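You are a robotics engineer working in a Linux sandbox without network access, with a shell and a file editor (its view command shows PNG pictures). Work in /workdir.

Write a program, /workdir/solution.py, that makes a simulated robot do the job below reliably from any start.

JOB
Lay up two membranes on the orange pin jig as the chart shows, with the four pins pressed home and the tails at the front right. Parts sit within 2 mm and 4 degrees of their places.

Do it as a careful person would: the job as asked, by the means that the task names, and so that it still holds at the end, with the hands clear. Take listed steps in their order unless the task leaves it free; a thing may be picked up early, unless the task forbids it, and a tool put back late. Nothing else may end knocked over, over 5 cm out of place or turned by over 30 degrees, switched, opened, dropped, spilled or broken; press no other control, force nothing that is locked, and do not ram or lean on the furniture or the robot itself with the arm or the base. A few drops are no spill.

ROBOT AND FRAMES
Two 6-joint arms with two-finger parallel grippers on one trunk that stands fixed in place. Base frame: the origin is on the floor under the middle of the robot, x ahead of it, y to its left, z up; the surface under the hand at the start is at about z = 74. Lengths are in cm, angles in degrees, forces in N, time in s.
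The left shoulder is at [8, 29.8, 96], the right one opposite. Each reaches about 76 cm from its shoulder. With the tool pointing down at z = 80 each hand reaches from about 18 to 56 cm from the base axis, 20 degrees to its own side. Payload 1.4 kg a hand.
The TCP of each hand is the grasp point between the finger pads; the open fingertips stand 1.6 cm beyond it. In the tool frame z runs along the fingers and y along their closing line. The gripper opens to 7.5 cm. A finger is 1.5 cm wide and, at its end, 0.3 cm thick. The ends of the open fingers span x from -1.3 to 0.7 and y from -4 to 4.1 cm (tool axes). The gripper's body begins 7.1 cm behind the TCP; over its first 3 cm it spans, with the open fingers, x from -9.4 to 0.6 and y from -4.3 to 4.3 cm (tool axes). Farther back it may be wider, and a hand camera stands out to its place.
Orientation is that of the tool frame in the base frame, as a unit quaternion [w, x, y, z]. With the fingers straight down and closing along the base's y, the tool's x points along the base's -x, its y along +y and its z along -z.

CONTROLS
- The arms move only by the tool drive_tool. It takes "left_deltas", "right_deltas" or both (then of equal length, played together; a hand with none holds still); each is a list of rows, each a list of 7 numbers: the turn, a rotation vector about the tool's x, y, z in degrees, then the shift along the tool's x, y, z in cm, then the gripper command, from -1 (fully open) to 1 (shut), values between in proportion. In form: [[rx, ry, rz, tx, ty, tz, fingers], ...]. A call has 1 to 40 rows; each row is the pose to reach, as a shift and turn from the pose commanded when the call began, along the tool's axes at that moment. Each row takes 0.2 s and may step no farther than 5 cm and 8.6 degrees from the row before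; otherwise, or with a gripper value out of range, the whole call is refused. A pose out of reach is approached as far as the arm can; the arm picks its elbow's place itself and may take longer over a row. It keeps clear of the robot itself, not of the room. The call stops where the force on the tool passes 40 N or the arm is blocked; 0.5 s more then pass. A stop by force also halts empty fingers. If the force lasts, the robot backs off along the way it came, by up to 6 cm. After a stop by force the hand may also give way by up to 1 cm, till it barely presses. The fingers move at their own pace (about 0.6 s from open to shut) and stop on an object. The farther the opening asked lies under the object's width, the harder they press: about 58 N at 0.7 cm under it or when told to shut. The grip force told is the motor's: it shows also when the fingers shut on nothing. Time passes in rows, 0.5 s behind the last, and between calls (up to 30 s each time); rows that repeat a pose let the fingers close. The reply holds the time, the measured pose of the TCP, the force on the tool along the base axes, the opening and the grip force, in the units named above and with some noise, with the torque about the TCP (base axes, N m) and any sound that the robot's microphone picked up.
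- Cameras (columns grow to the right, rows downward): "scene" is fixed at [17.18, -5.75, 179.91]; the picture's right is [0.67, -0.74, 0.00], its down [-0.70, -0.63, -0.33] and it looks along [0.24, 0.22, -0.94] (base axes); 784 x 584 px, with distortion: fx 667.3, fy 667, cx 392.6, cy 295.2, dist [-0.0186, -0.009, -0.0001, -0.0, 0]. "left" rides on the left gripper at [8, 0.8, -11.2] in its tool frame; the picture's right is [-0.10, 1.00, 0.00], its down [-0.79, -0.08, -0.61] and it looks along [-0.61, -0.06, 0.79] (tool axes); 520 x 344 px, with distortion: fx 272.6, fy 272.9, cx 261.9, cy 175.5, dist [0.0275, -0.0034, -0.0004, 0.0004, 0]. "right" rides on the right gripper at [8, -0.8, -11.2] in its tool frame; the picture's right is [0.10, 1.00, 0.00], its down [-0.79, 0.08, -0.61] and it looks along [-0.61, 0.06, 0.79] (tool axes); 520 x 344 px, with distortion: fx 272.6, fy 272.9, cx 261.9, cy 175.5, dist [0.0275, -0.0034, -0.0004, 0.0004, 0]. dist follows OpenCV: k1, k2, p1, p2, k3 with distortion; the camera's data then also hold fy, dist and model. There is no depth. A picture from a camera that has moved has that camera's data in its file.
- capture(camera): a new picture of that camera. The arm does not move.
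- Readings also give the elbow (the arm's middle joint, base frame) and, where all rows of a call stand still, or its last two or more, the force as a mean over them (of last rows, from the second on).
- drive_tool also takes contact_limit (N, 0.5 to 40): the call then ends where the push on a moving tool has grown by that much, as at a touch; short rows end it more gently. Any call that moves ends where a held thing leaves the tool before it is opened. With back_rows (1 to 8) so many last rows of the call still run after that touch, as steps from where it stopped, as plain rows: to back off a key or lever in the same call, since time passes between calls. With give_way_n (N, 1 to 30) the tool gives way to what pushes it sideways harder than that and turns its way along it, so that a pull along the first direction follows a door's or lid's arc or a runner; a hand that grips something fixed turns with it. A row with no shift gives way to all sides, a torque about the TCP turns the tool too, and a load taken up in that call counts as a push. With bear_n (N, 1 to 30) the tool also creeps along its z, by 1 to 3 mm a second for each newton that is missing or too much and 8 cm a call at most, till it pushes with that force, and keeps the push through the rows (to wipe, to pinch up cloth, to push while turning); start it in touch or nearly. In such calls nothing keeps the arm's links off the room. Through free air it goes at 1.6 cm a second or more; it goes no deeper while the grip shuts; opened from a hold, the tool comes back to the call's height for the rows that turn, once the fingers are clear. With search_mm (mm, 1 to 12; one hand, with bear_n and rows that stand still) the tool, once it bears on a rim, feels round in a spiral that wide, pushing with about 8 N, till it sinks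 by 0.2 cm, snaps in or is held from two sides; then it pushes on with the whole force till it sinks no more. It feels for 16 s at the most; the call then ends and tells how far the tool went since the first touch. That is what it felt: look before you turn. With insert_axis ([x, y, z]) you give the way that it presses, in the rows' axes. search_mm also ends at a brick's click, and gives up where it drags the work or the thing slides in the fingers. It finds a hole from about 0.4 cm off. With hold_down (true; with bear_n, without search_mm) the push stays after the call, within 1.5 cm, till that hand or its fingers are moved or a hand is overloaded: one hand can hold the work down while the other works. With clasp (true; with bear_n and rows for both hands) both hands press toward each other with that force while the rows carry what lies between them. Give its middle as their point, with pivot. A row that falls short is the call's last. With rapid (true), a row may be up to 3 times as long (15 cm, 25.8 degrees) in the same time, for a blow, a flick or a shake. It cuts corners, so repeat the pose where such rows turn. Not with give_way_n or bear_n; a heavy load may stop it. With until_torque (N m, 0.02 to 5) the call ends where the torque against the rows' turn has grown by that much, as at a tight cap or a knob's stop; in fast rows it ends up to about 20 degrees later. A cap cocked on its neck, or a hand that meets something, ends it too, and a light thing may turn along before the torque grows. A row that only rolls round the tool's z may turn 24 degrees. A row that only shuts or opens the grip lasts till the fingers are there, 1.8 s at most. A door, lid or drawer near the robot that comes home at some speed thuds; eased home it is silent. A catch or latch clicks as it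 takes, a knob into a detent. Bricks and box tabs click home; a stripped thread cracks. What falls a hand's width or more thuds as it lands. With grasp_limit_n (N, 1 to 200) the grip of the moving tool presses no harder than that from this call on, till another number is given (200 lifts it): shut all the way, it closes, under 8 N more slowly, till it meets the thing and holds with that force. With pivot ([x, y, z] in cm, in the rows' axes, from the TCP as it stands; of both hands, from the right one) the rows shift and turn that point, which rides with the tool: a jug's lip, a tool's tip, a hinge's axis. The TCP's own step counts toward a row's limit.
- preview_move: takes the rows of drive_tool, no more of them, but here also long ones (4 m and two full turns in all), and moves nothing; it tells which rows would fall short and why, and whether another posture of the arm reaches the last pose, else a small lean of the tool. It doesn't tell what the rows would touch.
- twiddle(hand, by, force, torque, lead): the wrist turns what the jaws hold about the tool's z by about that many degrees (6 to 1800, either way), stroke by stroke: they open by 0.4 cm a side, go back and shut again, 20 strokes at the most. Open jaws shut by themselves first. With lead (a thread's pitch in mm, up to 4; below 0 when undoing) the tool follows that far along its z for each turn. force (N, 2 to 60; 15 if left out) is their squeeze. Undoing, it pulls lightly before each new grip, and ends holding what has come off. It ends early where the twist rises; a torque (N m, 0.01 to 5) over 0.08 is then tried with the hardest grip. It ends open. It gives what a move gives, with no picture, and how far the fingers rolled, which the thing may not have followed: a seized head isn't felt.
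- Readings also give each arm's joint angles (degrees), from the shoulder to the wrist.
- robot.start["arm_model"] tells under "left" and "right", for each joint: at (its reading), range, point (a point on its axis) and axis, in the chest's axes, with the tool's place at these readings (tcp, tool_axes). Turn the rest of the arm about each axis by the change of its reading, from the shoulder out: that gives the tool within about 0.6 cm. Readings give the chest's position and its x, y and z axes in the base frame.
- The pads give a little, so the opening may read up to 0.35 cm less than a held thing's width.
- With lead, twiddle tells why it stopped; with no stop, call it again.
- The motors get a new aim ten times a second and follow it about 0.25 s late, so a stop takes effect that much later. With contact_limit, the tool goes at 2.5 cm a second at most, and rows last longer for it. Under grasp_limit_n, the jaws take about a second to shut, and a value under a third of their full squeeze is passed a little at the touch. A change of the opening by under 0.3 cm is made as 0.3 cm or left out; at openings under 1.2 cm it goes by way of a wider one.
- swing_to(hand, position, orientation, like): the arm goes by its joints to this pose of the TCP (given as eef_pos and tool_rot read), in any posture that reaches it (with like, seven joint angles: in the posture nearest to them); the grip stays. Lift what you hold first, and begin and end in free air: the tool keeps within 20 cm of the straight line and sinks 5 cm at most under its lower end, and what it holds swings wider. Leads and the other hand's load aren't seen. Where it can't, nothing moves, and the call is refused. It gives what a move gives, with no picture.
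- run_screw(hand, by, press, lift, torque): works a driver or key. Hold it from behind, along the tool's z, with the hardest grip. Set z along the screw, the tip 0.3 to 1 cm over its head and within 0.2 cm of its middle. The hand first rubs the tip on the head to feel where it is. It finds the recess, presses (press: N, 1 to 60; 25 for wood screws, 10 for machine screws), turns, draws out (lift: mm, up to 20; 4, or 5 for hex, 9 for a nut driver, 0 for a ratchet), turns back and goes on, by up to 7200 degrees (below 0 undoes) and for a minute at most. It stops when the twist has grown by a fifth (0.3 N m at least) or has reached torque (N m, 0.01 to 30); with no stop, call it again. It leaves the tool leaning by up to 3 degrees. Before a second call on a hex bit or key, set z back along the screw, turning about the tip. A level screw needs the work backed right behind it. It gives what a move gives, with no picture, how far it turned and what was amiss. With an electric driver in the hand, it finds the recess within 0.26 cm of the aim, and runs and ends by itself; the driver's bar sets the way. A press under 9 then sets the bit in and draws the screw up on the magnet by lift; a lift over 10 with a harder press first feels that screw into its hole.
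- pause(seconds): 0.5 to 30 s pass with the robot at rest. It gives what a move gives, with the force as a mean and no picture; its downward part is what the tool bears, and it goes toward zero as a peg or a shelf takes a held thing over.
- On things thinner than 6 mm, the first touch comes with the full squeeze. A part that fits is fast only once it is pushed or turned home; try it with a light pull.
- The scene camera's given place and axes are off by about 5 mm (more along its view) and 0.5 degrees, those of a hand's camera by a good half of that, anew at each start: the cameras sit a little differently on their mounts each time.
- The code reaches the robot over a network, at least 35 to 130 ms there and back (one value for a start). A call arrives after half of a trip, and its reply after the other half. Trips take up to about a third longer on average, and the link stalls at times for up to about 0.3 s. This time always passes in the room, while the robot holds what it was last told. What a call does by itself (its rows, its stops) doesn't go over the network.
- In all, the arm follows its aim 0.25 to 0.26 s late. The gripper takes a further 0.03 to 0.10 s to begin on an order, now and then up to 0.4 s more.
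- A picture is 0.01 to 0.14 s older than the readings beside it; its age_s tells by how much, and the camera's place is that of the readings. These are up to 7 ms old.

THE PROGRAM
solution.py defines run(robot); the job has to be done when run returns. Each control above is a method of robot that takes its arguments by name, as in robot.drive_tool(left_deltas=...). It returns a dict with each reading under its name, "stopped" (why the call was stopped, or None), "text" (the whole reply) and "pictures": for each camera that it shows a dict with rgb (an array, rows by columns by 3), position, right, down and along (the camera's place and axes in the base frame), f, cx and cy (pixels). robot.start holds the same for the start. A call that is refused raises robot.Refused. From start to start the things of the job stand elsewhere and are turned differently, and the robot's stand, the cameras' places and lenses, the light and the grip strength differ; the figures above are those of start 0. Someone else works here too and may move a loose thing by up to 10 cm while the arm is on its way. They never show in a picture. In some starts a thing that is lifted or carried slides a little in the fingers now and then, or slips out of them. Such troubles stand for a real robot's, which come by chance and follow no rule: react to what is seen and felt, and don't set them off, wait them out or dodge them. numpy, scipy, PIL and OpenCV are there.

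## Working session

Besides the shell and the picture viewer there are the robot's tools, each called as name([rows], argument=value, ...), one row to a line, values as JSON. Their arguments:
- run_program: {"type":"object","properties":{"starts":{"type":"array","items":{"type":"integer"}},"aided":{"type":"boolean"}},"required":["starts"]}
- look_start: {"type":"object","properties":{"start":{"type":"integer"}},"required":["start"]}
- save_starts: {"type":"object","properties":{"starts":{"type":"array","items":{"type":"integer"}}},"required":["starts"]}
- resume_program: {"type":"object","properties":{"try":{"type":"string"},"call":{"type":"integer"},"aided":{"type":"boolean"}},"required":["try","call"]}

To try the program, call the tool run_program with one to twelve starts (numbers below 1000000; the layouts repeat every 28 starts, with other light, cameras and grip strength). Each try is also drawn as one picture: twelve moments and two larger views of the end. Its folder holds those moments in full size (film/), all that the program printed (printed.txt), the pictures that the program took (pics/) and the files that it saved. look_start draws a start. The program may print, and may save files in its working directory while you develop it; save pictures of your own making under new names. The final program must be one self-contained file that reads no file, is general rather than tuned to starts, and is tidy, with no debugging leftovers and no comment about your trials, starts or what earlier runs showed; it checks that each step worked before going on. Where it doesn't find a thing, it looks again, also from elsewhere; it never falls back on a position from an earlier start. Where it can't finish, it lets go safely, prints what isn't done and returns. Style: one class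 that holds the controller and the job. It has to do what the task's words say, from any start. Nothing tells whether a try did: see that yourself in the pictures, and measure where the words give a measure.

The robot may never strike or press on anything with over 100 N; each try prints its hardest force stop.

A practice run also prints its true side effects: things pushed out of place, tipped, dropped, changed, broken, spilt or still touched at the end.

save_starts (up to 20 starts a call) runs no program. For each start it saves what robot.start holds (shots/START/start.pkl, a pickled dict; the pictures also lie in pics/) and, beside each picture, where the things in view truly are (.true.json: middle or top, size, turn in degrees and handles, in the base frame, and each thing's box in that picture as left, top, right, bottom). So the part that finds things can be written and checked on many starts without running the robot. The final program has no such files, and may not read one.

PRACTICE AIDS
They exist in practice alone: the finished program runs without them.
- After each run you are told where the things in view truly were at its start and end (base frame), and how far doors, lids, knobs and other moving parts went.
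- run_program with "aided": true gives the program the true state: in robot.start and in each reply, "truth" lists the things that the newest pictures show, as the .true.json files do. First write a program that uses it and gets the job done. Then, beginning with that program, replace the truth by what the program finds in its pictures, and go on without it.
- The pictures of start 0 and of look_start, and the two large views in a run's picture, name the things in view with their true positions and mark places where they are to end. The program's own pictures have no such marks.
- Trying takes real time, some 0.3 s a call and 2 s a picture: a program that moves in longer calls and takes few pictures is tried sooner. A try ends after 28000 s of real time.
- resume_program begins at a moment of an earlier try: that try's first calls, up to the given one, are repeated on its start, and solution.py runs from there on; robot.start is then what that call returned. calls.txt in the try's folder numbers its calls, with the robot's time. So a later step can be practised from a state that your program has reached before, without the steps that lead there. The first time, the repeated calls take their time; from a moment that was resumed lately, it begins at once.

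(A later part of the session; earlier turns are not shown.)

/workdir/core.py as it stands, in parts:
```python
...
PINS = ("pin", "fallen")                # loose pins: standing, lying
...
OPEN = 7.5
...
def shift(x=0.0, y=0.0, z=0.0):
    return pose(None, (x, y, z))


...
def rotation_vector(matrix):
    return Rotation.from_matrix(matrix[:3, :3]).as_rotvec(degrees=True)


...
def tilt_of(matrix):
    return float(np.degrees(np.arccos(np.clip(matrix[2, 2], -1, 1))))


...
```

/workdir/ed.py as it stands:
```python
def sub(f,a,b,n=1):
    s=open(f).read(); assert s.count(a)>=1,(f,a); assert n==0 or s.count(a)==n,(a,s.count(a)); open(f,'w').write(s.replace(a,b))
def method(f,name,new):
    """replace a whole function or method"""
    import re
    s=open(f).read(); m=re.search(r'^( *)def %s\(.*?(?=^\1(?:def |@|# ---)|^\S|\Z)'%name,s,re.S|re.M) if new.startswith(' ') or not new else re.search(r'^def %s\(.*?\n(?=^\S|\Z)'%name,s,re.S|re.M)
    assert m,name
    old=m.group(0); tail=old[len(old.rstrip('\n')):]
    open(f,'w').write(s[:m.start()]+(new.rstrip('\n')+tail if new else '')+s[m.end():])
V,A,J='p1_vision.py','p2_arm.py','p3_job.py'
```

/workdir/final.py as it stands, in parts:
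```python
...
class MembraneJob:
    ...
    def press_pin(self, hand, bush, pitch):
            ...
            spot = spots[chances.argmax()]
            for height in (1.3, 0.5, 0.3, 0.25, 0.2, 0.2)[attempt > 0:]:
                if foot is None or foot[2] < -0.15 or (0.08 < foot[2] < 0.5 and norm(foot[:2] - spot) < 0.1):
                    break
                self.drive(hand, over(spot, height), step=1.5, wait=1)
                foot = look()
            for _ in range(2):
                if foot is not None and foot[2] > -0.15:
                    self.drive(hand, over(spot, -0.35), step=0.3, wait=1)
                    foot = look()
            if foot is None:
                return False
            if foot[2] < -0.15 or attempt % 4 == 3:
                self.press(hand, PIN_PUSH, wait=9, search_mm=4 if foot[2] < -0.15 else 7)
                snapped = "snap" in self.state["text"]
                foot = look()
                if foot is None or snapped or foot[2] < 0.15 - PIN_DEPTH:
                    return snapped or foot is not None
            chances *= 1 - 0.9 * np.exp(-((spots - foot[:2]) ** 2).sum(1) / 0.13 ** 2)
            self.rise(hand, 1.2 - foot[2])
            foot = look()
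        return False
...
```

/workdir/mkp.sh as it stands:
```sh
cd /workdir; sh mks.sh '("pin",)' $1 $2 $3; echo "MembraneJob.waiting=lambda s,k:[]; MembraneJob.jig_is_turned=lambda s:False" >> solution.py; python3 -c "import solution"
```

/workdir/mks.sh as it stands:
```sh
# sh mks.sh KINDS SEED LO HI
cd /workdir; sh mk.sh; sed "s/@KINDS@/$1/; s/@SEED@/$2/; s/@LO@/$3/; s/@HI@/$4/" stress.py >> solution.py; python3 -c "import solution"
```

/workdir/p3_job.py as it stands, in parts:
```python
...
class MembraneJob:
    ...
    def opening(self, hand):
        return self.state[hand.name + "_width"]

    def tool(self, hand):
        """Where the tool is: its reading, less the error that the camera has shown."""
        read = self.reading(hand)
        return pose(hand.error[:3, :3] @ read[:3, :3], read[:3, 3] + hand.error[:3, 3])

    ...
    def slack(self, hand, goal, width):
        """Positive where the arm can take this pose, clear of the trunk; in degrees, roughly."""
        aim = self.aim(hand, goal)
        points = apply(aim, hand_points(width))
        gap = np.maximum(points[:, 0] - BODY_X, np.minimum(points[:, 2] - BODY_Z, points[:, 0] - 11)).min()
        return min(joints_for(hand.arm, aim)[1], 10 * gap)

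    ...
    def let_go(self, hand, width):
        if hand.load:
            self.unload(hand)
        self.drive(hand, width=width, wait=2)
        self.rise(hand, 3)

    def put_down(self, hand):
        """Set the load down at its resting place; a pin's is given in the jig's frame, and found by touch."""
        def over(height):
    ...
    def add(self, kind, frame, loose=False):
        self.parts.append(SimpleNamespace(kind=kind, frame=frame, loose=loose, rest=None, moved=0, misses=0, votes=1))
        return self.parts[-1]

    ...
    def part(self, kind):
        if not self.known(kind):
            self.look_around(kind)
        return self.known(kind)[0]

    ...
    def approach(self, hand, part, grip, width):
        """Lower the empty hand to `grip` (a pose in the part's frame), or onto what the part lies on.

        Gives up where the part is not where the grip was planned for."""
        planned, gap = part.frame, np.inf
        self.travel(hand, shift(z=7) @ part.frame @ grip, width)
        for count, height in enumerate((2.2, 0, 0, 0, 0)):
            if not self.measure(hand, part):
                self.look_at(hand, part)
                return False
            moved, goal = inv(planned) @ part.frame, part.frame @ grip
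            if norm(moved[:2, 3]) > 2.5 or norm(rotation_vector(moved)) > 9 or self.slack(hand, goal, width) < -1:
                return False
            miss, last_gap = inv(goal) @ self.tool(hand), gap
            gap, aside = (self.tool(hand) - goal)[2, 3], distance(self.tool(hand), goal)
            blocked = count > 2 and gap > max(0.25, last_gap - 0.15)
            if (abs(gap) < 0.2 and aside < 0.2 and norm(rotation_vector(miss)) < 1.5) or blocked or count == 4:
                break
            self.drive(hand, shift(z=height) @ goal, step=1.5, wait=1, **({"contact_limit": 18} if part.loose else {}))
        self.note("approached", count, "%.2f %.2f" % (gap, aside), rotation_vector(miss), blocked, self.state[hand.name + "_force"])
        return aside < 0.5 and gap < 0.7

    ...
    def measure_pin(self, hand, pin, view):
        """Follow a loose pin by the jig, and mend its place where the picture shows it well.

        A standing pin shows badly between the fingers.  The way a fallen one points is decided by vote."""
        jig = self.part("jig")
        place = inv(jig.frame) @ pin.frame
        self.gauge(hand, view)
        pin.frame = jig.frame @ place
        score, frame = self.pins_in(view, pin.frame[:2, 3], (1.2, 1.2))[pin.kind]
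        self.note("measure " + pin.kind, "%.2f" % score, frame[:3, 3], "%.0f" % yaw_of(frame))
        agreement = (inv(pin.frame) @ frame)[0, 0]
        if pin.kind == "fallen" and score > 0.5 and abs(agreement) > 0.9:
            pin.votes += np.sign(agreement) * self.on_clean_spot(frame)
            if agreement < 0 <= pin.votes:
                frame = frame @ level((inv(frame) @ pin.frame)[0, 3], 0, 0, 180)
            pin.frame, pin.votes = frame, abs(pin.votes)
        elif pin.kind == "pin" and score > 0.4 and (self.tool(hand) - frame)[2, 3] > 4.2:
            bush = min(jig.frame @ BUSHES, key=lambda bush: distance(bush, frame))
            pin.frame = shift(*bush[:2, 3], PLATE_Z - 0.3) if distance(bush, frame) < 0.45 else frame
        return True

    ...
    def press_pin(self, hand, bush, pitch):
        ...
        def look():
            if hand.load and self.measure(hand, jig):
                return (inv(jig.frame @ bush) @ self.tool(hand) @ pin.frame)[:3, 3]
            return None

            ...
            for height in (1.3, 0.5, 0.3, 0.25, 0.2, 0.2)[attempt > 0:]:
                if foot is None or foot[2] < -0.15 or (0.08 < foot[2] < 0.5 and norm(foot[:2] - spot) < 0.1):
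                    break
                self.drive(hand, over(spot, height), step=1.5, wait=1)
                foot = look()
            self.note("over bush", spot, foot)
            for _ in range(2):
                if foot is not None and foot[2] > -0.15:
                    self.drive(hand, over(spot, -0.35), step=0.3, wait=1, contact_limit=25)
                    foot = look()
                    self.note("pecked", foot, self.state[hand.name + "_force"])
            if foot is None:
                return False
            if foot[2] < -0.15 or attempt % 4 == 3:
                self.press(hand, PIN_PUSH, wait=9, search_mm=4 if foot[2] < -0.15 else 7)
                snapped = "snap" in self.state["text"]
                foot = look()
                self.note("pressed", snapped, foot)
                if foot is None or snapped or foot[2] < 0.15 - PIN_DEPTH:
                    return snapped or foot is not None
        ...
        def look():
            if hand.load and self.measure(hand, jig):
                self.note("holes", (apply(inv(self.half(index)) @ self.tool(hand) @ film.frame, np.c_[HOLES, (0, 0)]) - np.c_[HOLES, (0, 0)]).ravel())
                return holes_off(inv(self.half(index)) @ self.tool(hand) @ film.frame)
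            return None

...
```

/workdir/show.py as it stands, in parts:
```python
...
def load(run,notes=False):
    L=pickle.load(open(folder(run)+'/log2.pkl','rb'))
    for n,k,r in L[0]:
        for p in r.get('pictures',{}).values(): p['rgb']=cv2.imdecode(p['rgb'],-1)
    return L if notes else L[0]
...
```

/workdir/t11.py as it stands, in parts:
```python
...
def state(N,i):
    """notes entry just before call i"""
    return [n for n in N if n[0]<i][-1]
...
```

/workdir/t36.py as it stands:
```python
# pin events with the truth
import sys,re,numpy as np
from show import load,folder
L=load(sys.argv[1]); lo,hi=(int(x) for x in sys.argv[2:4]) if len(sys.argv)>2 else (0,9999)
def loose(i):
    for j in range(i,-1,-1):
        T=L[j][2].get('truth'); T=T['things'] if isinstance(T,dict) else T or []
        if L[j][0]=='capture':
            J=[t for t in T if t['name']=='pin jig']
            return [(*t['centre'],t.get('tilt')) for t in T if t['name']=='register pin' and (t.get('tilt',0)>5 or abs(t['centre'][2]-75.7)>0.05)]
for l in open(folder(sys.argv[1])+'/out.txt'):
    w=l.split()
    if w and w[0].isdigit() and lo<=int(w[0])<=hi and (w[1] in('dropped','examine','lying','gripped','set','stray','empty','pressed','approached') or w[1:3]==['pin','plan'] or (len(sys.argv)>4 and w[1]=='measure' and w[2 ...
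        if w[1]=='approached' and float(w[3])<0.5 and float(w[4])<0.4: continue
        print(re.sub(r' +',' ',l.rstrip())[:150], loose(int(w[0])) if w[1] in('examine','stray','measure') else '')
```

```bash
cd /workdir && python3 t36.py 39_24 240 400 m | cut -c1-150 | head -24; echo; grep -B6 -A2 "passed its limit" runs/039_start11/out.txt | cut -c1-180;  python3 t36.py 39_2 380 600 | cut -c1-150 | head -24
```

```text
243 examine fallen [0.22 0.9 ] [41.31 0.45 75.2 ] -122 [(41.1, 0.2, 75.6, 90)]
243 lying left 6.0 [-0. 0. 1.6] tilt 0 [47.47 8.5 76.8 ] 0 
246 measure fallen 0.52 [41.19 -0.16 75.2 ] 44 [(41.1, 0.2, 75.6, 90)]
246 lying left 6.0 [-0. 0. 1.6] tilt 0 [47.37 7.72 76.8 ] 0 
248 measure fallen 0.72 [41.02 -0.43 75.2 ] -128 [(41.1, 0.2, 75.6, 90)]
250 measure fallen 0.68 [41.07 -0.31 75.2 ] -128 [(41.1, 0.2, 75.6, 90)]
252 measure fallen 0.93 [41.33 -0.18 75.2 ] -120 [(41.1, 0.2, 75.6, 90)]
258 examine fallen [0.39 0.94] [41.53 0.97 75.2 ] -124 [(41.1, 0.2, 75.6, 90)]
258 lying left 6.0 [-0. 0. 1.6] tilt 0 [47.71 8.98 76.8 ] 0 
261 measure fallen 0.45 [41.17 -0.08 75.2 ] 44 [(41.1, 0.2, 75.6, 90)]
263 measure fallen 0.64 [41.07 -0.15 75.2 ] 42 [(41.1, 0.2, 75.6, 90)]
263 lying left 6.0 [-0. 0. 1.6] tilt 0 [47.32 7.68 76.8 ] 0 
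266 measure fallen 0.72 [41.12 -0.32 75.2 ] -126 [(41.1, 0.2, 75.6, 90)]
271 examine fallen [0.41 0.89] [41.57 0.93 75.2 ] -124 [(41.1, 0.2, 75.6, 90)]
271 lying left 6.0 [-0. 0. 1.6] tilt 0 [47.65 8.95 76.8 ] 0 
274 measure fallen 0.44 [41.11 -0.05 75.2 ] 42 [(41.1, 0.2, 75.6, 90)]
276 measure fallen 0.62 [41.15 -0.2 75.2 ] 44 [(41.1, 0.2, 75.6, 90)]
276 lying left 6.0 [-0. 0. 1.6] tilt 0 [47.31 7.69 76.8 ] 0 
279 measure fallen 0.69 [41.05 -0.42 75.2 ] -126 [(41.1, 0.2, 75.6, 90)]
284 examine fallen [0.41 0.95] [41.55 1. 75.2 ] -124 [(41.1, 0.2, 75.6, 90)]
284 lying left 6.0 [-0. 0. 1.6] tilt 0 [47.67 9.01 76.8 ] 0 
287 measure fallen 0.45 [41.29 -0.07 75.2 ] 44 [(41.1, 0.2, 75.6, 90)]
289 measure fallen 0.64 [41.09 -0.22 75.2 ] 40 [(41.1, 0.2, 75.6, 90)]
289 lying left 6.0 [-0. 0. 1.6] tilt 0 [47.35 7.64 76.8 ] 0 

305 measure left jig fit 1.00 n 274 [1. 1. 1. 0.] tilt 0.2 d [0.   0.   0.07] moved [-0.12 -0.08  0.  ] 0.0 at [44.21 13.85 75.2 ] -91
307 measure left jig fit 1.00 n 274 [1. 1. 1. 0.] tilt 0.1 d [0.   0.   0.14] moved [0.03 0.05 0.  ] -0.0 at [44.26 13.82 75.2 ] -91
309 measure left jig fit 1.00 n 275 [1. 1. 1. 0.] tilt 0.3 d [-0.    0.    0.13] moved [0.   0.01 0.  ] 0.0 at [44.27 13.82 75.2 ] -91
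309 over bush [-0.05  0.  ] [-0.09 -0.16  0.38]
311 measure left jig fit 1.00 n 272 [1. 1. 1. 0.] tilt 0.2 d [-0.    0.    0.15] moved [-0.06 -0.16  0.  ] -0.1 at [44.1  13.89 75.2 ] -91
311 pecked [-0.06 -0.12  0.36] [-2.2, 0.5, 38.7]
   # 312 drive_tool ['stopped in row 2 (left hand): the force on the tool passed its limit at 41 N (the readings are from after the stop); the commanded pose is now the measured on
313 measure left jig fit 1.00 n 283 [1. 1. 1. 0.] tilt 1.0 d [ 0.    0.   -0.83] moved [0.22 0.26 0.  ] -0.1 at [44.36 13.66 75.2 ] -91
313 pecked [-0.43 -0.69  0.32] [0.0, -0.8, 14.2]
384 examine fallen [-0.09 0.91] [51.28 -0.31 75.2 ] -148 [(50.9, 0.4, 75.6, 90)]
384 lying left 0.1 [0.67 0. 1.72] tilt 33 [51.24 0.84 77.48] 52 
399 gripped 0.69 [0.1 0.16 0.14] [-0.7 1.99 0.26] up -0.06 [-0.05, 0.11, -0.03] 
409 set down [51.76 -0.92 75.1 ] [-0. -0.06 1. ] [-5.9, 2.7, 6.7] [0.03, 0.06, 0.01] 
417 examine pin [ 0.08 -0.03] [51.75 -0.3 75.2 ] -0 [(51.3, 0.1, 76.7, 0)]
421 examine pin [0.19 0.15] [51.73 -0.41 75.2 ] 0 [(51.3, 0.1, 76.7, 0)]
424 stray [ 51.3 -12.71 74. ] 0.32 [(51.3, 0.1, 76.7, 0)]
426 stray [68.64 2.14 74. ] 0.38 [(51.3, 0.1, 76.7, 0)]
428 stray [ 67.65 -10.16 74. ] 0.42 [(51.3, 0.1, 76.7, 0)]
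434 examine pin [ 0.03 -0.25] [ 68.42 -14.78 74. ] -0 [(51.3, 0.1, 76.7, 0)]
436 stray [ 51.75 -11.21 75.2 ] 0.56 [(51.3, 0.1, 76.7, 0)]
440 examine pin [ 0.12 -0.27] [ 50.88 -11.65 75.2 ] -0 [(51.3, 0.1, 76.7, 0)]
442 stray [53.5 0.49 75.2 ] 0.68 [(51.3, 0.1, 76.7, 0)]
447 examine pin [0.29 0.02] [51.6 -0.54 75.2 ] 0 [(51.3, 0.1, 76.7, 0)]
447 pin plan 3 pin left 28 0 1.3 
506 pressed False [-0.16 -0.05 0.06] 
534 pressed True [-0.2 -0.22 -0.9 ] 
```

```bash
cd /workdir && python3 t36.py 39_11 270 300 | cut -c1-150 | head; python3 t36.py 38_25 270 316 | cut -c1-150 | head
```

```text
(no output)
```

```bash
cd /workdir && python3 t36.py 39_11 200 330 m| cut -c1-150 | tail -9; python3 t36.py 38_25 200 316 m| cut -c1-150 | tail -7; grep -E "^[0-9]+ (pin \[|approached)" runs/039_start11/out.txt | tail -4 | cut -c1-150
```

```text
213 pressed True [-0.07 -0.13 -1.04] 
215 pin plan 2 block left 0 5.1 0.7 
238 pressed True [ 0.01 -0.02 -0.97] 
240 pin plan 3 block left 0 1.7 0.9 
259 dropped pin [41.39 6.81 75.49] 
315 pressed False [-0.42 -0.71 0.33] 
212 dropped pin [49.29 -2.77 75.64] 
268 pressed False [-0.24 0.33 0.12] 
222 approached 2 0.16 0.10 [-0.3  -0.31 -0.3 ] False [0.0, 0.1, 0.8]
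224 pin [-0.06 -0.03  3.14] [ 0. -0. -1.] 0.65
247 approached 2 0.07 0.09 [ 0.29  0.17 -0.35] False [1.0, -0.6, 1.5]
249 pin [-0.18  0.05  3.04] [ 0.   -0.01 -1.  ] 0.65
```

```bash
cd /workdir && cat > e1.py <<'EOF'
from ed import *
sub(J,'''step=0.3, wait=1, contact_limit=25)
                    foot = look()
                    self.note("pecked", foot, self.state[hand.name + "_force"])
''','''step=0.3, wait=1)
                    foot = look()
                    self.note("pecked", foot, self.state[hand.name + "_force"])
                if foot is not None and foot[2] > 0.15 and self.state[hand.name + "_force"][2] > 22:
                    pin.frame, foot[2] = pin.frame @ shift(z=-foot[2]), 0       # it has slid out and touches early
''')
sub(J,'''            if norm(moved[:2, 3]) > 2.5 or norm(rotation_vector(moved)) > 9 or self.slack(hand, goal, width) < -1:
                return False''','''            turned = norm(rotation_vector(moved)) > (25 if part.kind in PINS else 9)
            if turned or norm(moved[:2, 3]) > 2.5 or self.slack(hand, goal, width) < -1:
                return False''')
sub(J,'''        if hand.load:
            self.let_go(hand, min(OPEN, self.opening(hand) + 1.5))
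''','''        if hand.load:
            lean = tilt_of(self.tool(hand) @ hand.load.frame)
            self.let_go(hand, min(OPEN, self.opening(hand) + 1.5))
            if is_pin and lean < 20:
                self.add("pin", self.lost, loose=True)
                self.lost = None
''')
sub(J,'''score > 0.4 and (self.tool(hand) - frame)[2, 3] > 4.2''','''score > 0.3 and (self.tool(hand) - frame)[2, 3] > 4.2''')
EOF
python3 e1.py; sh mkp.sh 1 2 16
```

```text
(no output)
```

run_program(starts=[24,1,7,19], aided=true)

```text
start 24: the program ran to its end; ended at 422 s after 291 calls; force stops 0; side effects: none; picture: runs/040_start24/film.png
truly, at the start (base frame, cm): pin jig middle [45.8, 7.0, 74.6], turned -90.0 degrees; clear keypad film middle [31.0, 33.7, 76.0], turned -88.0 degrees; green keypad film middle [40.0, 34.0, 76.0], turned -88.0 degrees; white spacer film middle [49.0, 36.2, 76.0], turned -88.0 degrees; white spacer film middle [37.3, -19.0, 76.0], turned -114.0 degrees; clear keypad film middle [44.7, -24.5, 76.0], turned -114.0 degrees; green keypad film middle [52.9, -28.2, 76.0], turned -114.0 degrees; register pin middle [30.8, 8.1, 75.7], turned -85.0 degrees; register pin middle [31.1, 4.7, 75.7], turned -85.0 degrees; register pin middle [31.4, 1.4, 75.7], turned -85.0 degrees; register pin middle [31.6, -2.0, 75.7], turned -85.0 degrees; pin block middle [31.2, 3.0, 74.6], turned -85.0 degrees; film rest middle [45.5, -22.7, 75.0], turned -114.0 degrees; film rest middle [40.0, 35.9, 75.0], turned -88.0 degrees; lay-up chart middle [68.8, 13.6, 87.3], turned -83.0 degrees
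truly, at the end (base frame, cm): pin jig middle [45.9, 7.1, 74.6], turned -90.0 degrees; clear keypad film middle [31.0, 33.7, 76.0], turned -88.0 degrees; green keypad film middle [40.0, 34.0, 76.0], turned -88.0 degrees; white spacer film middle [49.0, 36.2, 76.0], turned -88.0 degrees; white spacer film middle [37.3, -19.0, 76.0], turned -114.0 degrees; clear keypad film middle [44.7, -24.5, 76.0], turned -114.0 degrees; green keypad film middle [52.9, -28.2, 76.0], turned -114.0 degrees; register pin middle [51.4, 0.4, 75.7], turned -43.0 degrees; register pin middle [51.4, 16.2, 75.7], turned -102.0 degrees; register pin middle [43.0, 16.2, 75.7], turned -102.0 degrees; register pin middle [43.0, 0.4, 75.7], turned -12.0 degrees; film rest middle [40.0, 35.9, 75.0], turned -88.0 degrees; film rest middle [45.5, -22.7, 75.0], turned -114.0 degrees

start 1: the program ran to its end; ended at 496 s after 328 calls; force stops 0; side effects: none; picture: runs/040_start1/film.png
truly, at the start (base frame, cm): pin jig middle [53.5, -1.0, 74.6], turned -90.0 degrees; clear keypad film middle [38.1, 28.1, 76.0], turned -82.0 degrees; green keypad film middle [47.0, 29.4, 76.0], turned -82.0 degrees; white spacer film middle [55.7, 32.5, 76.0], turned -82.0 degrees; white spacer film middle [41.7, -27.5, 76.0], turned -99.0 degrees; clear keypad film middle [50.3, -30.9, 76.0], turned -99.0 degrees; green keypad film middle [59.1, -32.4, 76.0], turned -99.0 degrees; register pin middle [37.2, 6.4, 75.7], turned -95.0 degrees; register pin middle [37.0, 3.0, 75.7], turned -95.0 degrees; register pin middle [36.7, -0.4, 75.7], turned -95.0 degrees; register pin middle [36.4, -3.8, 75.7], turned -95.0 degrees; pin block middle [36.8, 1.3, 74.6], turned -95.0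 degrees; film rest middle [50.6, -29.0, 75.0], turned -99.0 degrees; film rest middle [46.8, 31.3, 75.0], turned -82.0 degrees
truly, at the end (base frame, cm): pin jig middle [53.7, -1.0, 74.6], turned -90.0 degrees; clear keypad film middle [38.1, 28.1, 76.0], turned -82.0 degrees; green keypad film middle [47.0, 29.4, 76.0], turned -82.0 degrees; white spacer film middle [55.7, 32.5, 76.0], turned -82.0 degrees; white spacer film middle [41.7, -27.5, 76.0], turned -99.0 degrees; clear keypad film middle [50.3, -30.9, 76.0], turned -99.0 degrees; green keypad film middle [59.1, -32.4, 76.0], turned -99.0 degrees; register pin middle [59.2, 8.1, 75.7], turned -18.0 degrees; register pin middle [50.8, 8.1, 75.7], turned -107.0 degrees; register pin middle [50.8, -7.7, 75.7], turned -76.0 degrees; register pin middle [59.2, -7.7, 75.7], turned 3.0 degrees; film rest middle [46.8, 31.3, 75.0], turned -82.0 degrees; film rest middle [50.6, -29.0, 75.0], turned -99.0 degrees
truly, parts that move: door turns from 0 (shut) to 100 (open) degrees: 0 at the start, 0 to 0 on the way, 0 at the end

start 7: the program ran to its end; ended at 661 s after 457 calls; force stops 0; side effects: none; picture: runs/040_start7/film.png
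truly, at the start (base frame, cm): pin jig middle [48.5, 9.0, 74.6], turned -90.0 degrees; clear keypad film middle [34.6, 42.4, 76.0], turned -118.0 degrees; green keypad film middle [42.5, 38.1, 76.0], turned -118.0 degrees; white spacer film middle [51.3, 35.5, 76.0], turned -118.0 degrees; white spacer film middle [36.9, -19.1, 76.0], turned -92.0 degrees; clear keypad film middle [45.8, -21.3, 76.0], turned -92.0 degrees; green keypad film middle [54.8, -21.7, 76.0], turned -92.0 degrees; register pin middle [33.3, 16.1, 75.7], turned -102.0 degrees; register pin middle [32.6, 12.8, 75.7], turned -102.0 degrees; register pin middle [31.9, 9.4, 75.7], turned -102.0 degrees; register pin middle [31.3, 6.1, 75.7], turned -102.0 degrees; pin block middle [32.3, 11.1, 74.6], turned -102.0 degrees; film rest middle [45.9, -19.4, 75.0], turned -92.0 degrees; film rest middle [43.4, 39.8, 75.0], turned -118.0 degrees; lay-up chart middle [72.6, 11.0, 87.3], turned -82.0 degrees
truly, at the end (base frame, cm): pin jig middle [49.7, 8.5, 74.6], turned -90.0 degrees; clear keypad film middle [34.6, 42.4, 76.0], turned -118.0 degrees; green keypad film middle [42.5, 38.1, 76.0], turned -118.0 degrees; white spacer film middle [51.3, 35.5, 76.0], turned -118.0 degrees; white spacer film middle [36.9, -19.1, 76.0], turned -92.0 degrees; clear keypad film middle [45.8, -21.3, 76.0], turned -92.0 degrees; green keypad film middle [54.8, -21.7, 76.0], turned -92.0 degrees; register pin middle [55.2, 17.5, 75.7], turned -171.0 degrees; register pin middle [55.1, 1.7, 75.7], turned -169.0 degrees; register pin middle [46.8, 17.6, 75.7], turned 154.0 degrees; register pin middle [46.7, 1.8, 75.7], turned 78.0 degrees; film rest middle [43.4, 39.8, 75.0], turned -118.0 degrees; pin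 block middle [32.3, 11.3, 74.6], turned -102.0 degrees; film rest middle [45.9, -19.4, 75.0], turned -92.0 degrees

start 19: the program ran to its end; ended at 319 s after 254 calls; force stops 0; side effects: none; picture: runs/040_start19/film.png
truly, at the start (base frame, cm): pin jig middle [48.5, 9.0, 74.6], turned -90.0 degrees; clear keypad film middle [41.1, 38.2, 76.0], turned -80.0 degrees; green keypad film middle [49.9, 39.8, 76.0], turned -80.0 degrees; white spacer film middle [58.5, 43.3, 76.0], turned -80.0 degrees; white spacer film middle [41.1, -21.7, 76.0], turned -91.0 degrees; clear keypad film middle [50.1, -23.7, 76.0], turned -91.0 degrees; green keypad film middle [59.1, -23.8, 76.0], turned -91.0 degrees; register pin middle [32.5, 18.6, 75.7], turned -84.0 degrees; register pin middle [32.9, 15.3, 75.7], turned -84.0 degrees; register pin middle [33.3, 11.9, 75.7], turned -84.0 degrees; register pin middle [33.6, 8.5, 75.7], turned -84.0 degrees; pin block middle [33.1, 13.6, 74.6], turned -84.0 degrees; film rest middle [49.6, 41.7, 75.0], turned -80.0 degrees; film rest middle [50.1, -21.8, 75.0], turned -91.0 degrees; lay-up chart middle [75.9, 9.2, 87.3], turned -92.0 degrees
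truly, at the end (base frame, cm): pin jig middle [48.6, 8.9, 74.6], turned -90.0 degrees; clear keypad film middle [41.1, 38.2, 76.0], turned -80.0 degrees; green keypad film middle [49.9, 39.8, 76.0], turned -80.0 degrees; white spacer film middle [58.5, 43.3, 76.0], turned -80.0 degrees; white spacer film middle [41.1, -21.7, 76.0], turned -91.0 degrees; clear keypad film middle [50.1, -23.7, 76.0], turned -91.0 degrees; green keypad film middle [59.1, -23.8, 76.0], turned -91.0 degrees; register pin middle [54.1, 18.0, 75.7], turned -101.0 degrees; register pin middle [54.1, 2.2, 75.7], turned -113.0 degrees; register pin middle [45.7, 18.0, 75.7], turned -95.0 degrees; register pin middle [45.8, 2.2, 75.7], turned -155.0 degrees; film rest middle [49.6, 41.7, 75.0], turned -80.0 degrees; pin block middle [33.0, 13.9, 74.6], turned -84.0 degrees; film rest middle [50.1, -21.8, 75.0], turned -91.0 degrees
```

```bash
cd /workdir && mkdir -p old6 && cp p1_vision.py p2_arm.py p3_job.py old6/ && sh mks.sh LAYERS 0 3 19; cat t31.py
```

```text
from solution import *
from show import load
from t3 import toolpose,tpose,NAMES
import sys
L,N=load(sys.argv[1],True); kind=sys.argv[2]; lo,hi=map(int,sys.argv[3:5]); h=sys.argv[5]
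last=None
for i in range(lo,hi):
    n,k,r=L[i]
    if n=='drive_tool' and ('bear_n' in k):
        T=toolpose(r,h); print('   ',i,'press',len(k[h+'_deltas']),T[:3,3],'tilt %.0f'%tilt_of(T@DOWN),'w',r[h+'_width'],r[h+'_force'],r['stopped'] or '')
    for j,m in enumerate(N[:-1]):
        if m[0]==i and m[1]=='measure':
            F=[f for kk,f in N[j+1][3] if kk==kind]; F0=[f for kk,f in m[3] if kk==kind]
            ch=[f for f in F if not any(np.allclose(f,g) for g in F0)]
            if ch:
                f=ch[0]; J=[f for kk,f in m[3] if kk=='jig'][0]; g=inv(J)@f
                T=r.get('truth'); T=T['things'] if isinstance(T,dict) else T or []
                t=[(x['centre'],x['foot_top_z'],x['yaw']) for x in T if NAMES.get(x['name'])==kind]
                t=min(t,key=lambda x:norm(np.array(x[0][:2])-f[:2,3]),default=None); tj=[(x['centre'][:2],x['yaw']) for x in T if x['name']=='pin jig']
                print(i,g[:3,3],'yaw %.0f'%yaw_of(g),'slope x %.0f y %.0f'%tuple(np.degrees(np.arcsin(g[2,:2]))),t,tj)
```

run_program(starts=[3,27,15,8,21,10], aided=true)

```text
start 3: the program ran to its end; ended at 289 s after 204 calls; force stops 0; side effects: none; picture: runs/041_start3/film.png
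truly, at the start (base frame, cm): pin jig middle [43.5, 9.0, 74.6], turned -90.0 degrees; clear keypad film middle [29.4, 36.8, 76.0], turned -89.0 degrees; green keypad film middle [38.4, 36.9, 76.0], turned -89.0 degrees; white spacer film middle [47.4, 39.0, 76.0], turned -89.0 degrees; white spacer film middle [36.1, -18.6, 76.0], turned -103.0 degrees; clear keypad film middle [44.4, -22.5, 76.0], turned -103.0 degrees; green keypad film middle [53.2, -24.6, 76.0], turned -103.0 degrees; register pin middle [29.2, 17.0, 75.7], turned -87.0 degrees; register pin middle [29.3, 13.6, 75.7], turned -87.0 degrees; register pin middle [29.5, 10.2, 75.7], turned -87.0 degrees; register pin middle [29.7, 6.8, 75.7], turned -87.0 degrees; pin block middle [29.4, 11.9, 74.6], turned -87.0 degrees; film rest middle [38.4, 38.8, 75.0], turned -89.0 degrees; film rest middle [44.9, -20.7, 75.0], turned -103.0 degrees; lay-up chart middle [71.7, 17.2, 87.3], turned -87.0 degrees; digital scale middle [59.8, -75.0, 96.9], turned -90.0 degrees
truly, at the end (base frame, cm): pin jig middle [43.5, 9.0, 74.6], turned -90.0 degrees; clear keypad film middle [29.4, 36.8, 76.0], turned -89.0 degrees; green keypad film middle [47.8, 8.3, 75.2], turned -90.0 degrees; white spacer film middle [47.4, 39.0, 76.0], turned -89.0 degrees; white spacer film middle [36.1, -18.6, 76.0], turned -103.0 degrees; clear keypad film middle [44.4, -22.5, 76.0], turned -103.0 degrees; green keypad film middle [42.4, 2.2, 76.5], turned -91.0 degrees; register pin middle [40.6, 2.3, 75.7], turned -80.0 degrees; register pin middle [49.0, 18.1, 75.7], turned -67.0 degrees; register pin middle [49.0, 2.3, 75.7], turned -77.0 degrees; register pin middle [40.6, 18.1, 75.7], turned -62.0 degrees; film rest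 middle [38.4, 38.8, 75.0], turned -89.0 degrees; film rest middle [44.9, -20.7, 75.0], turned -103.0 degrees; pin block middle [29.3, 11.9, 74.6], turned -87.0 degrees; door lever middle [3.9, 77.2, 102.1], turned to -0.0 degrees (shut 0.0, open 40.0)
truly, parts that move: door lever turns from 0 (shut) to 40 (open) degrees: -0 at the start, -0 to -0 on the way, -0 at the end
Not finished: could not find: green

start 27: the program ran to its end; ended at 940 s after 633 calls; force stops 1, the hardest at 42 N; side effects: none; picture: runs/041_start27/film.png
truly, at the start (base frame, cm): pin jig middle [48.5, 14.0, 74.6], turned -90.0 degrees; clear keypad film middle [38.8, 47.9, 76.0], turned -126.0 degrees; green keypad film middle [46.1, 42.5, 76.0], turned -126.0 degrees; white spacer film middle [54.4, 38.7, 76.0], turned -126.0 degrees; white spacer film middle [41.2, -18.4, 76.0], turned -81.0 degrees; clear keypad film middle [50.4, -18.9, 76.0], turned -81.0 degrees; green keypad film middle [59.3, -17.5, 76.0], turned -81.0 degrees; register pin middle [34.8, 12.1, 75.7], turned -107.0 degrees; register pin middle [33.8, 8.8, 75.7], turned -107.0 degrees; register pin middle [32.8, 5.6, 75.7], turned -107.0 degrees; register pin middle [31.8, 2.3, 75.7], turned -107.0 degrees; pin block middle [33.3, 7.2, 74.6], turned -107.0 degrees; film rest middle [47.2, 44.1, 75.0], turned -126.0 degrees; film rest middle [50.1, -17.0, 75.0], turned -81.0 degrees; lay-up chart middle [74.2, 17.2, 87.3], turned -89.0 degrees
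truly, at the end (base frame, cm): pin jig middle [48.3, 14.1, 74.6], turned -89.0 degrees; clear keypad film middle [52.6, 13.4, 75.4], turned -89.0 degrees; green keypad film middle [47.0, 17.1, 75.3], turned 74.0 degrees; white spacer film middle [52.6, 15.2, 75.3], turned -89.0 degrees; white spacer film middle [44.2, 15.2, 75.4], turned -89.0 degrees; clear keypad film middle [44.2, 13.3, 75.4], turned -89.0 degrees; green keypad film middle [44.2, 13.3, 75.2], turned -89.0 degrees; register pin middle [53.7, 23.2, 75.7], turned -91.0 degrees; register pin middle [53.9, 7.4, 75.7], turned -106.0 degrees; register pin middle [45.4, 23.1, 75.7], turned -83.0 degrees; register pin middle [45.5, 7.3, 75.7], turned -119.0 degrees; film rest middle [45.0, 43.6, 75.0], turned -124.0 degrees; door lever middle [8.9, 82.2, 102.1], turned to -0.0 degrees (shut 0.0, open 40.0); film rest middle [47.5, -17.4, 75.0], turned -81.0 degrees
truly, parts that move: door lever turns from 0 (shut) to 40 (open) degrees: -0 at the start, -0 to -0 on the way, -0 at the end

start 15: the program ran to its end; ended at 414 s after 316 calls; force stops 0; side effects: none; picture: runs/041_start15/film.png
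truly, at the start (base frame, cm): pin jig middle [48.5, 4.0, 74.6], turned -90.0 degrees; clear keypad film middle [44.9, 32.7, 76.0], turned -85.0 degrees; green keypad film middle [53.9, 33.5, 76.0], turned -85.0 degrees; white spacer film middle [62.7, 36.1, 76.0], turned -85.0 degrees; white spacer film middle [39.5, -27.3, 76.0], turned -71.0 degrees; clear keypad film middle [48.7, -26.3, 76.0], turned -71.0 degrees; green keypad film middle [57.2, -23.4, 76.0], turned -71.0 degrees; register pin middle [33.3, 0.5, 75.7], turned -101.0 degrees; register pin middle [32.7, -2.8, 75.7], turned -101.0 degrees; register pin middle [32.0, -6.2, 75.7], turned -101.0 degrees; register pin middle [31.4, -9.5, 75.7], turned -101.0 degrees; pin block middle [32.4, -4.5, 74.6], turned -101.0 degrees; film rest middle [53.7, 35.4, 75.0], turned -85.0 degrees; film rest middle [48.1, -24.5, 75.0], turned -71.0 degrees
truly, at the end (base frame, cm): pin jig middle [51.0, 3.4, 74.6], turned -94.0 degrees; clear keypad film middle [55.1, 2.5, 75.4], turned -94.0 degrees; green keypad film middle [55.1, 2.5, 75.2], turned -95.0 degrees; white spacer film middle [55.3, 4.4, 75.3], turned -95.0 degrees; white spacer film middle [46.8, 4.9, 75.3], turned -94.0 degrees; clear keypad film middle [46.8, 3.1, 75.4], turned -94.0 degrees; green keypad film middle [46.7, 3.0, 75.2], turned -94.0 degrees; register pin middle [57.2, 12.1, 75.7], turned -105.0 degrees; register pin middle [56.0, -3.7, 75.7], turned -105.0 degrees; register pin middle [48.8, 12.8, 75.7], turned -107.0 degrees; register pin middle [47.6, -3.0, 75.7], turned -50.0 degrees; film rest middle [50.8, 34.8, 75.0], turned -86.0 degrees; film rest middle [48.1, -24.4, 75.0], turned -71.0 degrees

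start 8: the program ran to its end; ended at 472 s after 358 calls; force stops 0; side effects: none; picture: runs/041_start8/film.png
truly, at the start (base frame, cm): pin jig middle [43.5, -1.0, 74.6], turned -90.0 degrees; clear keypad film middle [34.3, 27.7, 76.0], turned -101.0 degrees; green keypad film middle [43.1, 26.1, 76.0], turned -101.0 degrees; white spacer film middle [52.3, 26.3, 76.0], turned -101.0 degrees; white spacer film middle [28.7, -26.7, 76.0], turned -93.0 degrees; clear keypad film middle [37.6, -29.0, 76.0], turned -93.0 degrees; green keypad film middle [46.6, -29.5, 76.0], turned -93.0 degrees; register pin middle [30.8, 8.0, 75.7], turned -91.0 degrees; register pin middle [30.7, 4.6, 75.7], turned -91.0 degrees; register pin middle [30.7, 1.2, 75.7], turned -91.0 degrees; register pin middle [30.7, -2.2, 75.7], turned -91.0 degrees; pin block middle [30.7, 2.9, 74.6], turned -91.0 degrees; film rest middle [37.7, -27.1, 75.0], turned -93.0 degrees; film rest middle [43.5, 27.9, 75.0], turned -101.0 degrees; lay-up chart middle [69.9, -0.6, 87.3], turned -88.0 degrees
truly, at the end (base frame, cm): pin jig middle [43.5, -1.0, 74.6], turned -90.0 degrees; clear keypad film middle [47.7, -1.7, 75.4], turned -90.0 degrees; green keypad film middle [47.7, -1.8, 75.2], turned -90.0 degrees; white spacer film middle [47.8, 0.2, 75.3], turned -90.0 degrees; white spacer film middle [39.3, 0.2, 75.3], turned -90.0 degrees; clear keypad film middle [39.3, -1.7, 75.4], turned -90.0 degrees; green keypad film middle [39.3, -1.7, 75.2], turned -90.0 degrees; register pin middle [40.6, 8.1, 75.7], turned -97.0 degrees; register pin middle [49.0, 8.1, 75.7], turned -116.0 degrees; register pin middle [40.6, -7.7, 75.7], turned -78.0 degrees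; register pin middle [49.0, -7.7, 75.7], turned -69.0 degrees; film rest middle [37.7, -27.1, 75.0], turned -93.0 degrees; film rest middle [43.5, 27.9, 75.0], turned -100.0 degrees

start 21: the program ran to its end; ended at 530 s after 387 calls; force stops 0; side effects: none; picture: runs/041_start21/film.png
truly, at the start (base frame, cm): pin jig middle [53.5, 19.0, 74.6], turned -90.0 degrees; clear keypad film middle [43.9, 47.8, 76.0], turned -73.0 degrees; green keypad film middle [52.6, 50.4, 76.0], turned -73.0 degrees; white spacer film middle [60.7, 54.8, 76.0], turned -73.0 degrees; white spacer film middle [48.7, -11.5, 76.0], turned -94.0 degrees; clear keypad film middle [57.5, -14.1, 76.0], turned -94.0 degrees; green keypad film middle [66.5, -14.8, 76.0], turned -94.0 degrees; register pin middle [38.1, 15.4, 75.7], turned -86.0 degrees; register pin middle [38.3, 12.0, 75.7], turned -86.0 degrees; register pin middle [38.5, 8.6, 75.7], turned -86.0 degrees; register pin middle [38.8, 5.2, 75.7], turned -86.0 degrees; pin block middle [38.4, 10.3, 74.6], turned -86.0 degrees; film rest middle [52.0, 52.2, 75.0], turned -73.0 degrees
truly, at the end (base frame, cm): pin jig middle [51.8, 16.8, 74.6], turned -87.0 degrees; clear keypad film middle [41.2, 46.4, 76.0], turned -74.0 degrees; green keypad film middle [56.1, 16.4, 75.2], turned -87.0 degrees; white spacer film middle [58.2, 53.6, 76.0], turned -73.0 degrees; white spacer film middle [44.1, -14.9, 76.0], turned -103.0 degrees; clear keypad film middle [52.0, -18.3, 76.0], turned -106.0 degrees; green keypad film middle [57.7, -19.2, 74.5], turned -102.0 degrees; register pin middle [56.9, 26.2, 75.7], turned -92.0 degrees; register pin middle [57.6, 10.4, 75.7], turned -104.0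 degrees; register pin middle [48.5, 25.8, 75.7], turned -83.0 degrees; register pin middle [49.3, 10.0, 75.7], turned -95.0 degrees; film rest middle [49.6, 51.0, 75.0], turned -73.0 degrees; pin block middle [38.3, 10.6, 74.6], turned -85.0 degrees
Not finished: a green film could not be laid

start 10: the program ran to its end; ended at 482 s after 350 calls; force stops 0; side effects: none; picture: runs/041_start10/film.png
truly, at the start (base frame, cm): pin jig middle [43.5, 14.0, 74.6], turned -90.0 degrees; clear keypad film middle [29.0, 45.5, 76.0], turned -103.0 degrees; green keypad film middle [37.8, 43.4, 76.0], turned -103.0 degrees; white spacer film middle [47.0, 43.2, 76.0], turned -103.0 degrees; white spacer film middle [37.0, -12.4, 76.0], turned -124.0 degrees; clear keypad film middle [43.4, -19.0, 76.0], turned -124.0 degrees; green keypad film middle [50.8, -24.1, 76.0], turned -124.0 degrees; register pin middle [30.0, 21.5, 75.7], turned -96.0 degrees; register pin middle [29.6, 18.1, 75.7], turned -96.0 degrees; register pin middle [29.2, 14.7, 75.7], turned -96.0 degrees; register pin middle [28.9, 11.4, 75.7], turned -96.0 degrees; pin block middle [29.4, 16.4, 74.6], turned -96.0 degrees; film rest middle [44.5, -17.5, 75.0], turned -124.0 degrees; film rest middle [38.2, 45.2, 75.0], turned -103.0 degrees; lay-up chart middle [68.7, 18.9, 87.3], turned -95.0 degrees
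truly, at the end (base frame, cm): pin jig middle [43.5, 14.0, 74.6], turned -90.0 degrees; clear keypad film middle [47.8, 13.3, 75.4], turned -90.0 degrees; green keypad film middle [47.8, 13.2, 75.2], turned -90.0 degrees; white spacer film middle [39.4, 15.1, 75.3], turned -90.0 degrees; white spacer film middle [47.7, 15.2, 75.3], turned -90.0 degrees; clear keypad film middle [39.3, 13.3, 75.4], turned -90.0 degrees; green keypad film middle [39.3, 13.3, 75.2], turned -90.0 degrees; register pin middle [49.0, 23.1, 75.7], turned -69.0 degrees; register pin middle [40.6, 23.1, 75.7], turned -63.0 degrees; register pin middle [40.6, 7.3, 75.7], turned -80.0 degrees; register pin middle [49.0, 7.3, 75.7], turned -81.0 degrees; film rest middle [38.2, 45.2, 75.0], turned -103.0 degrees; pin block middle [29.4, 16.5, 74.6], turned -96.0 degrees; film rest middle [44.5, -17.5, 75.0], turned -124.0 degrees; digital scale middle [59.8, -70.0, 96.9], turned -90.0 degrees
```

```bash
cd /workdir && python3 chk.py 41; grep -E "laid|dropped|slipped|film plan|slide|empty" runs/041_start27/out.txt | cut -c1-190 | head -60
```

```text
041_start3 202 cpu 76 pecks 5 plans 2 7:oor 8:oor 154:dropped-green 155:slipped-green 173:dropped-green 174:slipped-green 177:mf 179:mf 181:mf Not finished: could not find: green
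041_start8 356 cpu 49 pecks 5 plans 11 132:dropped-green 133:slipped-green 183:dropped-green 184:slipped-green 200:dropped-white 201:slipped-white 246:dropped-white 247:slipped-white 287:dropped-clear 288:slipped-clear 329:dropped-clear 330:slipped-clear
041_start10 348 cpu 71 pecks 4 plans 10 150:dropped-green 151:slipped-green 154:notlaid 157:notlaid 204:dropped-green 205:slipped-green 244:dropped-white 245:slipped-white 284:dropped-white 285:slipped-white 325:dropped-clear 326:slipped-clear 344:dropped-clear 345:slipped-clear
041_start15 314 cpu 55 pecks 4 plans 7 166:dropped-green 167:slipped-green 184:dropped-white 185:slipped-white 188:ease-rest 200:ease-rest 211:ease-rest 248:dropped-white 249:slipped-white 264:dropped-clear 265:slipped-clear 310:dropped-clear 311:slipped-clear
041_start21 385 cpu 90 pecks 4 plans 9 111:ease-rest 141:dropped-green 142:slipped-green 145:ease-rest 160:ease-rest 172:ease-rest 184:ease-jig 235:slide 243:mf 246:slide 254:mf 257:slide 267:slide 280:slide Not finished: a green film could not be laid
041_start27 631 cpu 202 pecks 23 plans 16 148:FORCE 151:nosnap 197:nosnap 255:dropped-green 256:slipped-green 267:empty 304:ease-rest 341:dropped-green 342:slipped-green 348:mf 350:mf 352:mf 354:mf 365:ease-rest 378:ease-rest 391:ease-rest 412:slide 419:mf 448:dropped-white 449:slipped-white 481:notlaid 484:notlaid 526:dropped-white 527:slipped-white 580:dropped-clear 581:slipped-clear 601:dropped-clear 602:slipped-clear
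238 film plan green left 1 (0, 0.85, 180, 0, 0, False) False 0.0
255 dropped green [50.33 31.83 79.66]
256 slipped green 0.0 [50.44 31.85 80.5 ]
259 film plan green left 1 (0, 0.85, 180, 0, 0, True) True 1.0
267 empty grip 0.62
274 film plan green left 1 (-2.5, 0.85, 0, 0, 0, False) True 0.8
304   laid? 0 0 (np.float64(0.92), 204, array([0.86, 1.  , 0.72, 0.  ]), array([ 0.07, -0.09,  0.28]), np.True_, False)
304   laid? 1.9 0 (np.float64(0.32), -147, array([0.45, 0.23, 0.38, 0.  ]), array([ 0.51, -0.17,  1.59]), np.True_, np.True_)
304   laid? 0 1.9 (np.float64(0.26), -175, array([0.3 , 0.2 , 0.41, 0.  ]), array([ 0.32, -0.01,  1.56]), np.True_, False)
304   laid? 1.9 1.9 (np.float64(0.35), -140, array([0.63, 0.22, 0.22, 0.  ]), array([0.65, 1.19, 1.76]), np.True_, False)
304 laid green fit 0.92 [ 0.07 -0.09  0.28] 
319 film plan green right 0 (2.5, 0.85, 180, 28, 0, False) False 5.5
341 dropped green [45.12 15.43 77.34]
342 slipped green 0.0 [44.96 11.79 77.37]
345   laid? 0 0 (np.float64(0.92), 195, array([0.89, 1.  , 0.66, 0.  ]), array([ 0.09, -0.05,  0.11]), np.True_, np.True_)
345   laid? 1.9 0 (np.float64(0.41), -101, array([0.51, 0.37, 0.31, 0.  ]), array([ 0.53, -0.58,  1.77]), np.True_, np.True_)
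345   laid? 0 1.9 (np.float64(0.3), -159, array([0.34, 0.28, 0.31, 0.  ]), array([ 0.2 , -0.33,  1.89]), np.True_, np.True_)
345   laid? 1.9 1.9 (np.float64(0.29), -172, array([0.54, 0.18, 0.16, 0.  ]), array([0.2 , 2.04, 2.2 ]), np.True_, np.True_)
345 laid green fit 0.92 [ 0.09 -0.05  0.11] 
345 film plan white left 1 (0, 0.85, 180, 10, 0, False) False 1.3
356 film plan white left 1 (5, 0.85, 180, 0, -5, False) True 4.6
402 film plan white left 1 (5, 0.85, 180, 10, 0, False) True 5.2
412 slide [-0.35  2.98] 4.631751139736268 5.194579803596171 2
422 film plan white left 1 (5, 0.85, 180, 10, 0, False) True 5.2
431 film plan white left 1 (5, 0.85, 180, 10, 0, False) True 5.2
448 dropped white [50.54 27.07 81.42]
449 slipped white 0.0 [45.91 28.75 83.21]
451 film plan white left 1 (2.5, 0.14, 180, 0, 0, True) True 1.9
481   laid? 0 0 (np.float64(0.31), -149, array([0.33, 0.27, 0.41, 0.  ]), array([0.19, 0.18, 0.43]), np.True_, np.True_)
481   laid? 1.9 0 (np.float64(0.36), -119, array([0.48, 0.27, 0.44, 0.  ]), array([0.45, 0.2 , 1.55]), np.True_, np.True_)
481   laid? 0 1.9 (np.float64(0.21), -218, array([0.21, 0.21, 0.19, 0.  ]), array([0.54, 0.17, 2.43]), np.True_, np.True_)
481   laid? 1.9 1.9 (np.float64(0.31), -153, array([0.48, 0.21, 0.31, 0.  ]), array([0.37, 1.55, 2.03]), np.True_, np.True_)
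481 laid white fit 0.00 None []
484   laid? 0 0 (np.float64(0.31), -104, array([0.26, 0.27, 0.81, 0.  ]), array([ 0.24, -0.34,  0.15]), np.True_, np.True_)
484   laid? 1.9 0 (np.float64(0.38), -100, array([0.47, 0.39, 0.06, 0.  ]), array([0.35, 0.56, 2.08]), np.True_, np.True_)
484   laid? 0 1.9 (np.float64(0.27), -144, array([0.24, 0.28, 0.25, 0.  ]), array([ 0.44, -0.22,  2.02]), np.True_, np.True_)
484   laid? 1.9 1.9 (np.float64(0.21), -178, array([0.41, 0.13, 0.06, 0.  ]), array([0.29, 1.86, 2.33]), np.True_, np.True_)
484 laid white fit 0.00 None []
487 film plan white left 1 (0, 0.85, 180, 0, 0, False) True 0.0
510   laid? 0 0 (np.float64(0.96), 224, array([0.99, 1.  , 0.75, 0.  ]), array([ 0.08, -0.14, -0.12]), np.True_, np.True_)
510   laid? 1.9 0 (np.float64(0.29), -151, array([0.26, 0.25, 0.5 , 0.  ]), array([ 0.27, -0.39,  1.58]), np.True_, np.True_)
510   laid? 0 1.9 (np.float64(0.3), -144, array([0.4 , 0.18, 0.53, 0.  ]), array([0.27, 0.23, 2.21]), np.True_, np.True_)
510   laid? 1.9 1.9 (np.float64(0.32), -144, array([0.58, 0.14, 0.41, 0.  ]), array([0.14, 1.76, 1.85]), np.True_, np.True_)
510 laid white fit 0.96 [ 0.08 -0.14 -0.12] 
510 film plan white left 0 (-2.5, 0.85, 0, 28, 0, False) False 3.6
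526 dropped white [45.11 15.17 79.93]
527 slipped white 0.0 [44.93 18.37 80.37]
530   laid? 0 0 (np.float64(0.94), 138, array([0.93, 0.94, 1.  , 0.  ]), array([0.2 , 1.12, 1.33]), np.True_, np.True_)
530   laid? 1.9 0 (np.float64(0.95), 139, array([0.93, 0.95, 1.  , 0.  ]), array([0.2 , 1.24, 1.31]), np.True_, np.True_)
530   laid? 0 1.9 (np.float64(0.95), 140, array([0.93, 0.95, 1.  , 0.  ]), array([0.21, 1.1 , 1.34]), np.True_, np.True_)
530   laid? 1.9 1.9 (np.float64(0.94), 138, array([0.93, 0.94, 1.  , 0.  ]), array([0.2 , 1.21, 1.33]), np.True_, np.True_)
530 laid white fit 0.95 [0.21 1.1  1.34] 
533   laid? 0 0 (np.float64(0.36), -134, array([0.63, 0.3 , 0.09, 0.  ]), array([0.32, 0.33, 0.43]), np.True_, np.True_)
533   laid? 1.9 0 (np.float64(0.93), 214, array([0.97, 0.9 , 1.  , 0.  ]), array([0.3 , 1.33, 1.51]), np.True_, np.True_)
533   laid? 0 1.9 (np.float64(0.93), 211, array([0.95, 0.9 , 1.  , 0.  ]), array([0.34, 1.34, 1.56]), np.True_, np.True_)
533   laid? 1.9 1.9 (np.float64(0.37), -119, array([0.81, 0.2 , 0.22, 0.  ]), array([0.32, 1.08, 1.94]), np.True_, np.True_)
533 laid white fit 0.93 [0.3  1.33 1.51] 
536 film plan white left 0 (0, 0.02, 0, 0, 0, True) True 1.0
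566   laid? 0 0 (np.float64(0.96), 157, array([0.96, 0.99, 0.81, 0.  ]), array([0.09, 0.01, 0.02]), np.True_, np.True_)
566   laid? 1.9 0 (np.float64(0.56), -2, array([0.56, 0.57, 0.55, 0.  ]), array([ 0.16, -0.03,  1.41]), np.True_, np.True_)
```

```bash
cd /workdir && python3 show.py 41_27 3 1 304 345 633 510 566 630; python3 - <<'EOF'
from show import load
L=load('41_27')
for i in (304,345,510,566,len(L)-1):
    T=L[i][2]['truth']; T=T['things'] if isinstance(T,dict) else T
    print(i,[(t['name'][:5],t['centre'],t['yaw']) for t in T if 'film' in t['name'] and 'rest' not in t['name']])
EOF
```

```text
304 [('clear', [38.8, 47.9, 76.0], -126.0), ('green', [52.5, 17.1, 75.5], 91.0), ('white', [55.7, 27.6, 75.6], 140.0), ('white', [41.2, -18.4, 76.0], -81.0), ('clear', [50.4, -18.9, 76.0], -81.0), ('green', [59.3, -17.5, 76.0], -81.0)]
345 [('clear', [38.8, 47.9, 76.0], -126.0), ('green', [52.5, 17.1, 75.5], 91.0), ('white', [55.7, 27.6, 75.6], 140.0), ('white', [38.6, -18.9, 76.0], -81.0), ('clear', [47.4, -19.4, 76.0], -80.0), ('green', [44.1, 13.3, 75.2], -89.0)]
510 [('clear', [36.6, 47.0, 76.0], -124.0), ('green', [47.0, 17.2, 75.3], 74.0), ('white', [52.5, 15.3, 75.3], -89.0), ('white', [38.6, -18.9, 76.0], -81.0), ('clear', [47.4, -19.4, 76.0], -80.0), ('green', [44.1, 13.3, 75.2], -89.0)]
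566 [('clear', [36.6, 47.0, 76.0], -124.0), ('green', [47.0, 17.1, 75.3], 74.0), ('white', [52.5, 15.3, 75.3], -89.0), ('white', [44.1, 15.2, 75.4], -90.0), ('clear', [47.4, -19.4, 76.0], -80.0), ('green', [44.2, 13.3, 75.2], -89.0)]
633 [('clear', [52.6, 13.4, 75.4], -89.0), ('green', [47.0, 17.1, 75.3], 74.0), ('white', [52.6, 15.2, 75.3], -89.0), ('white', [44.2, 15.2, 75.4], -89.0), ('clear', [44.2, 13.3, 75.4], -89.0), ('green', [44.2, 13.3, 75.2], -89.0)]
```

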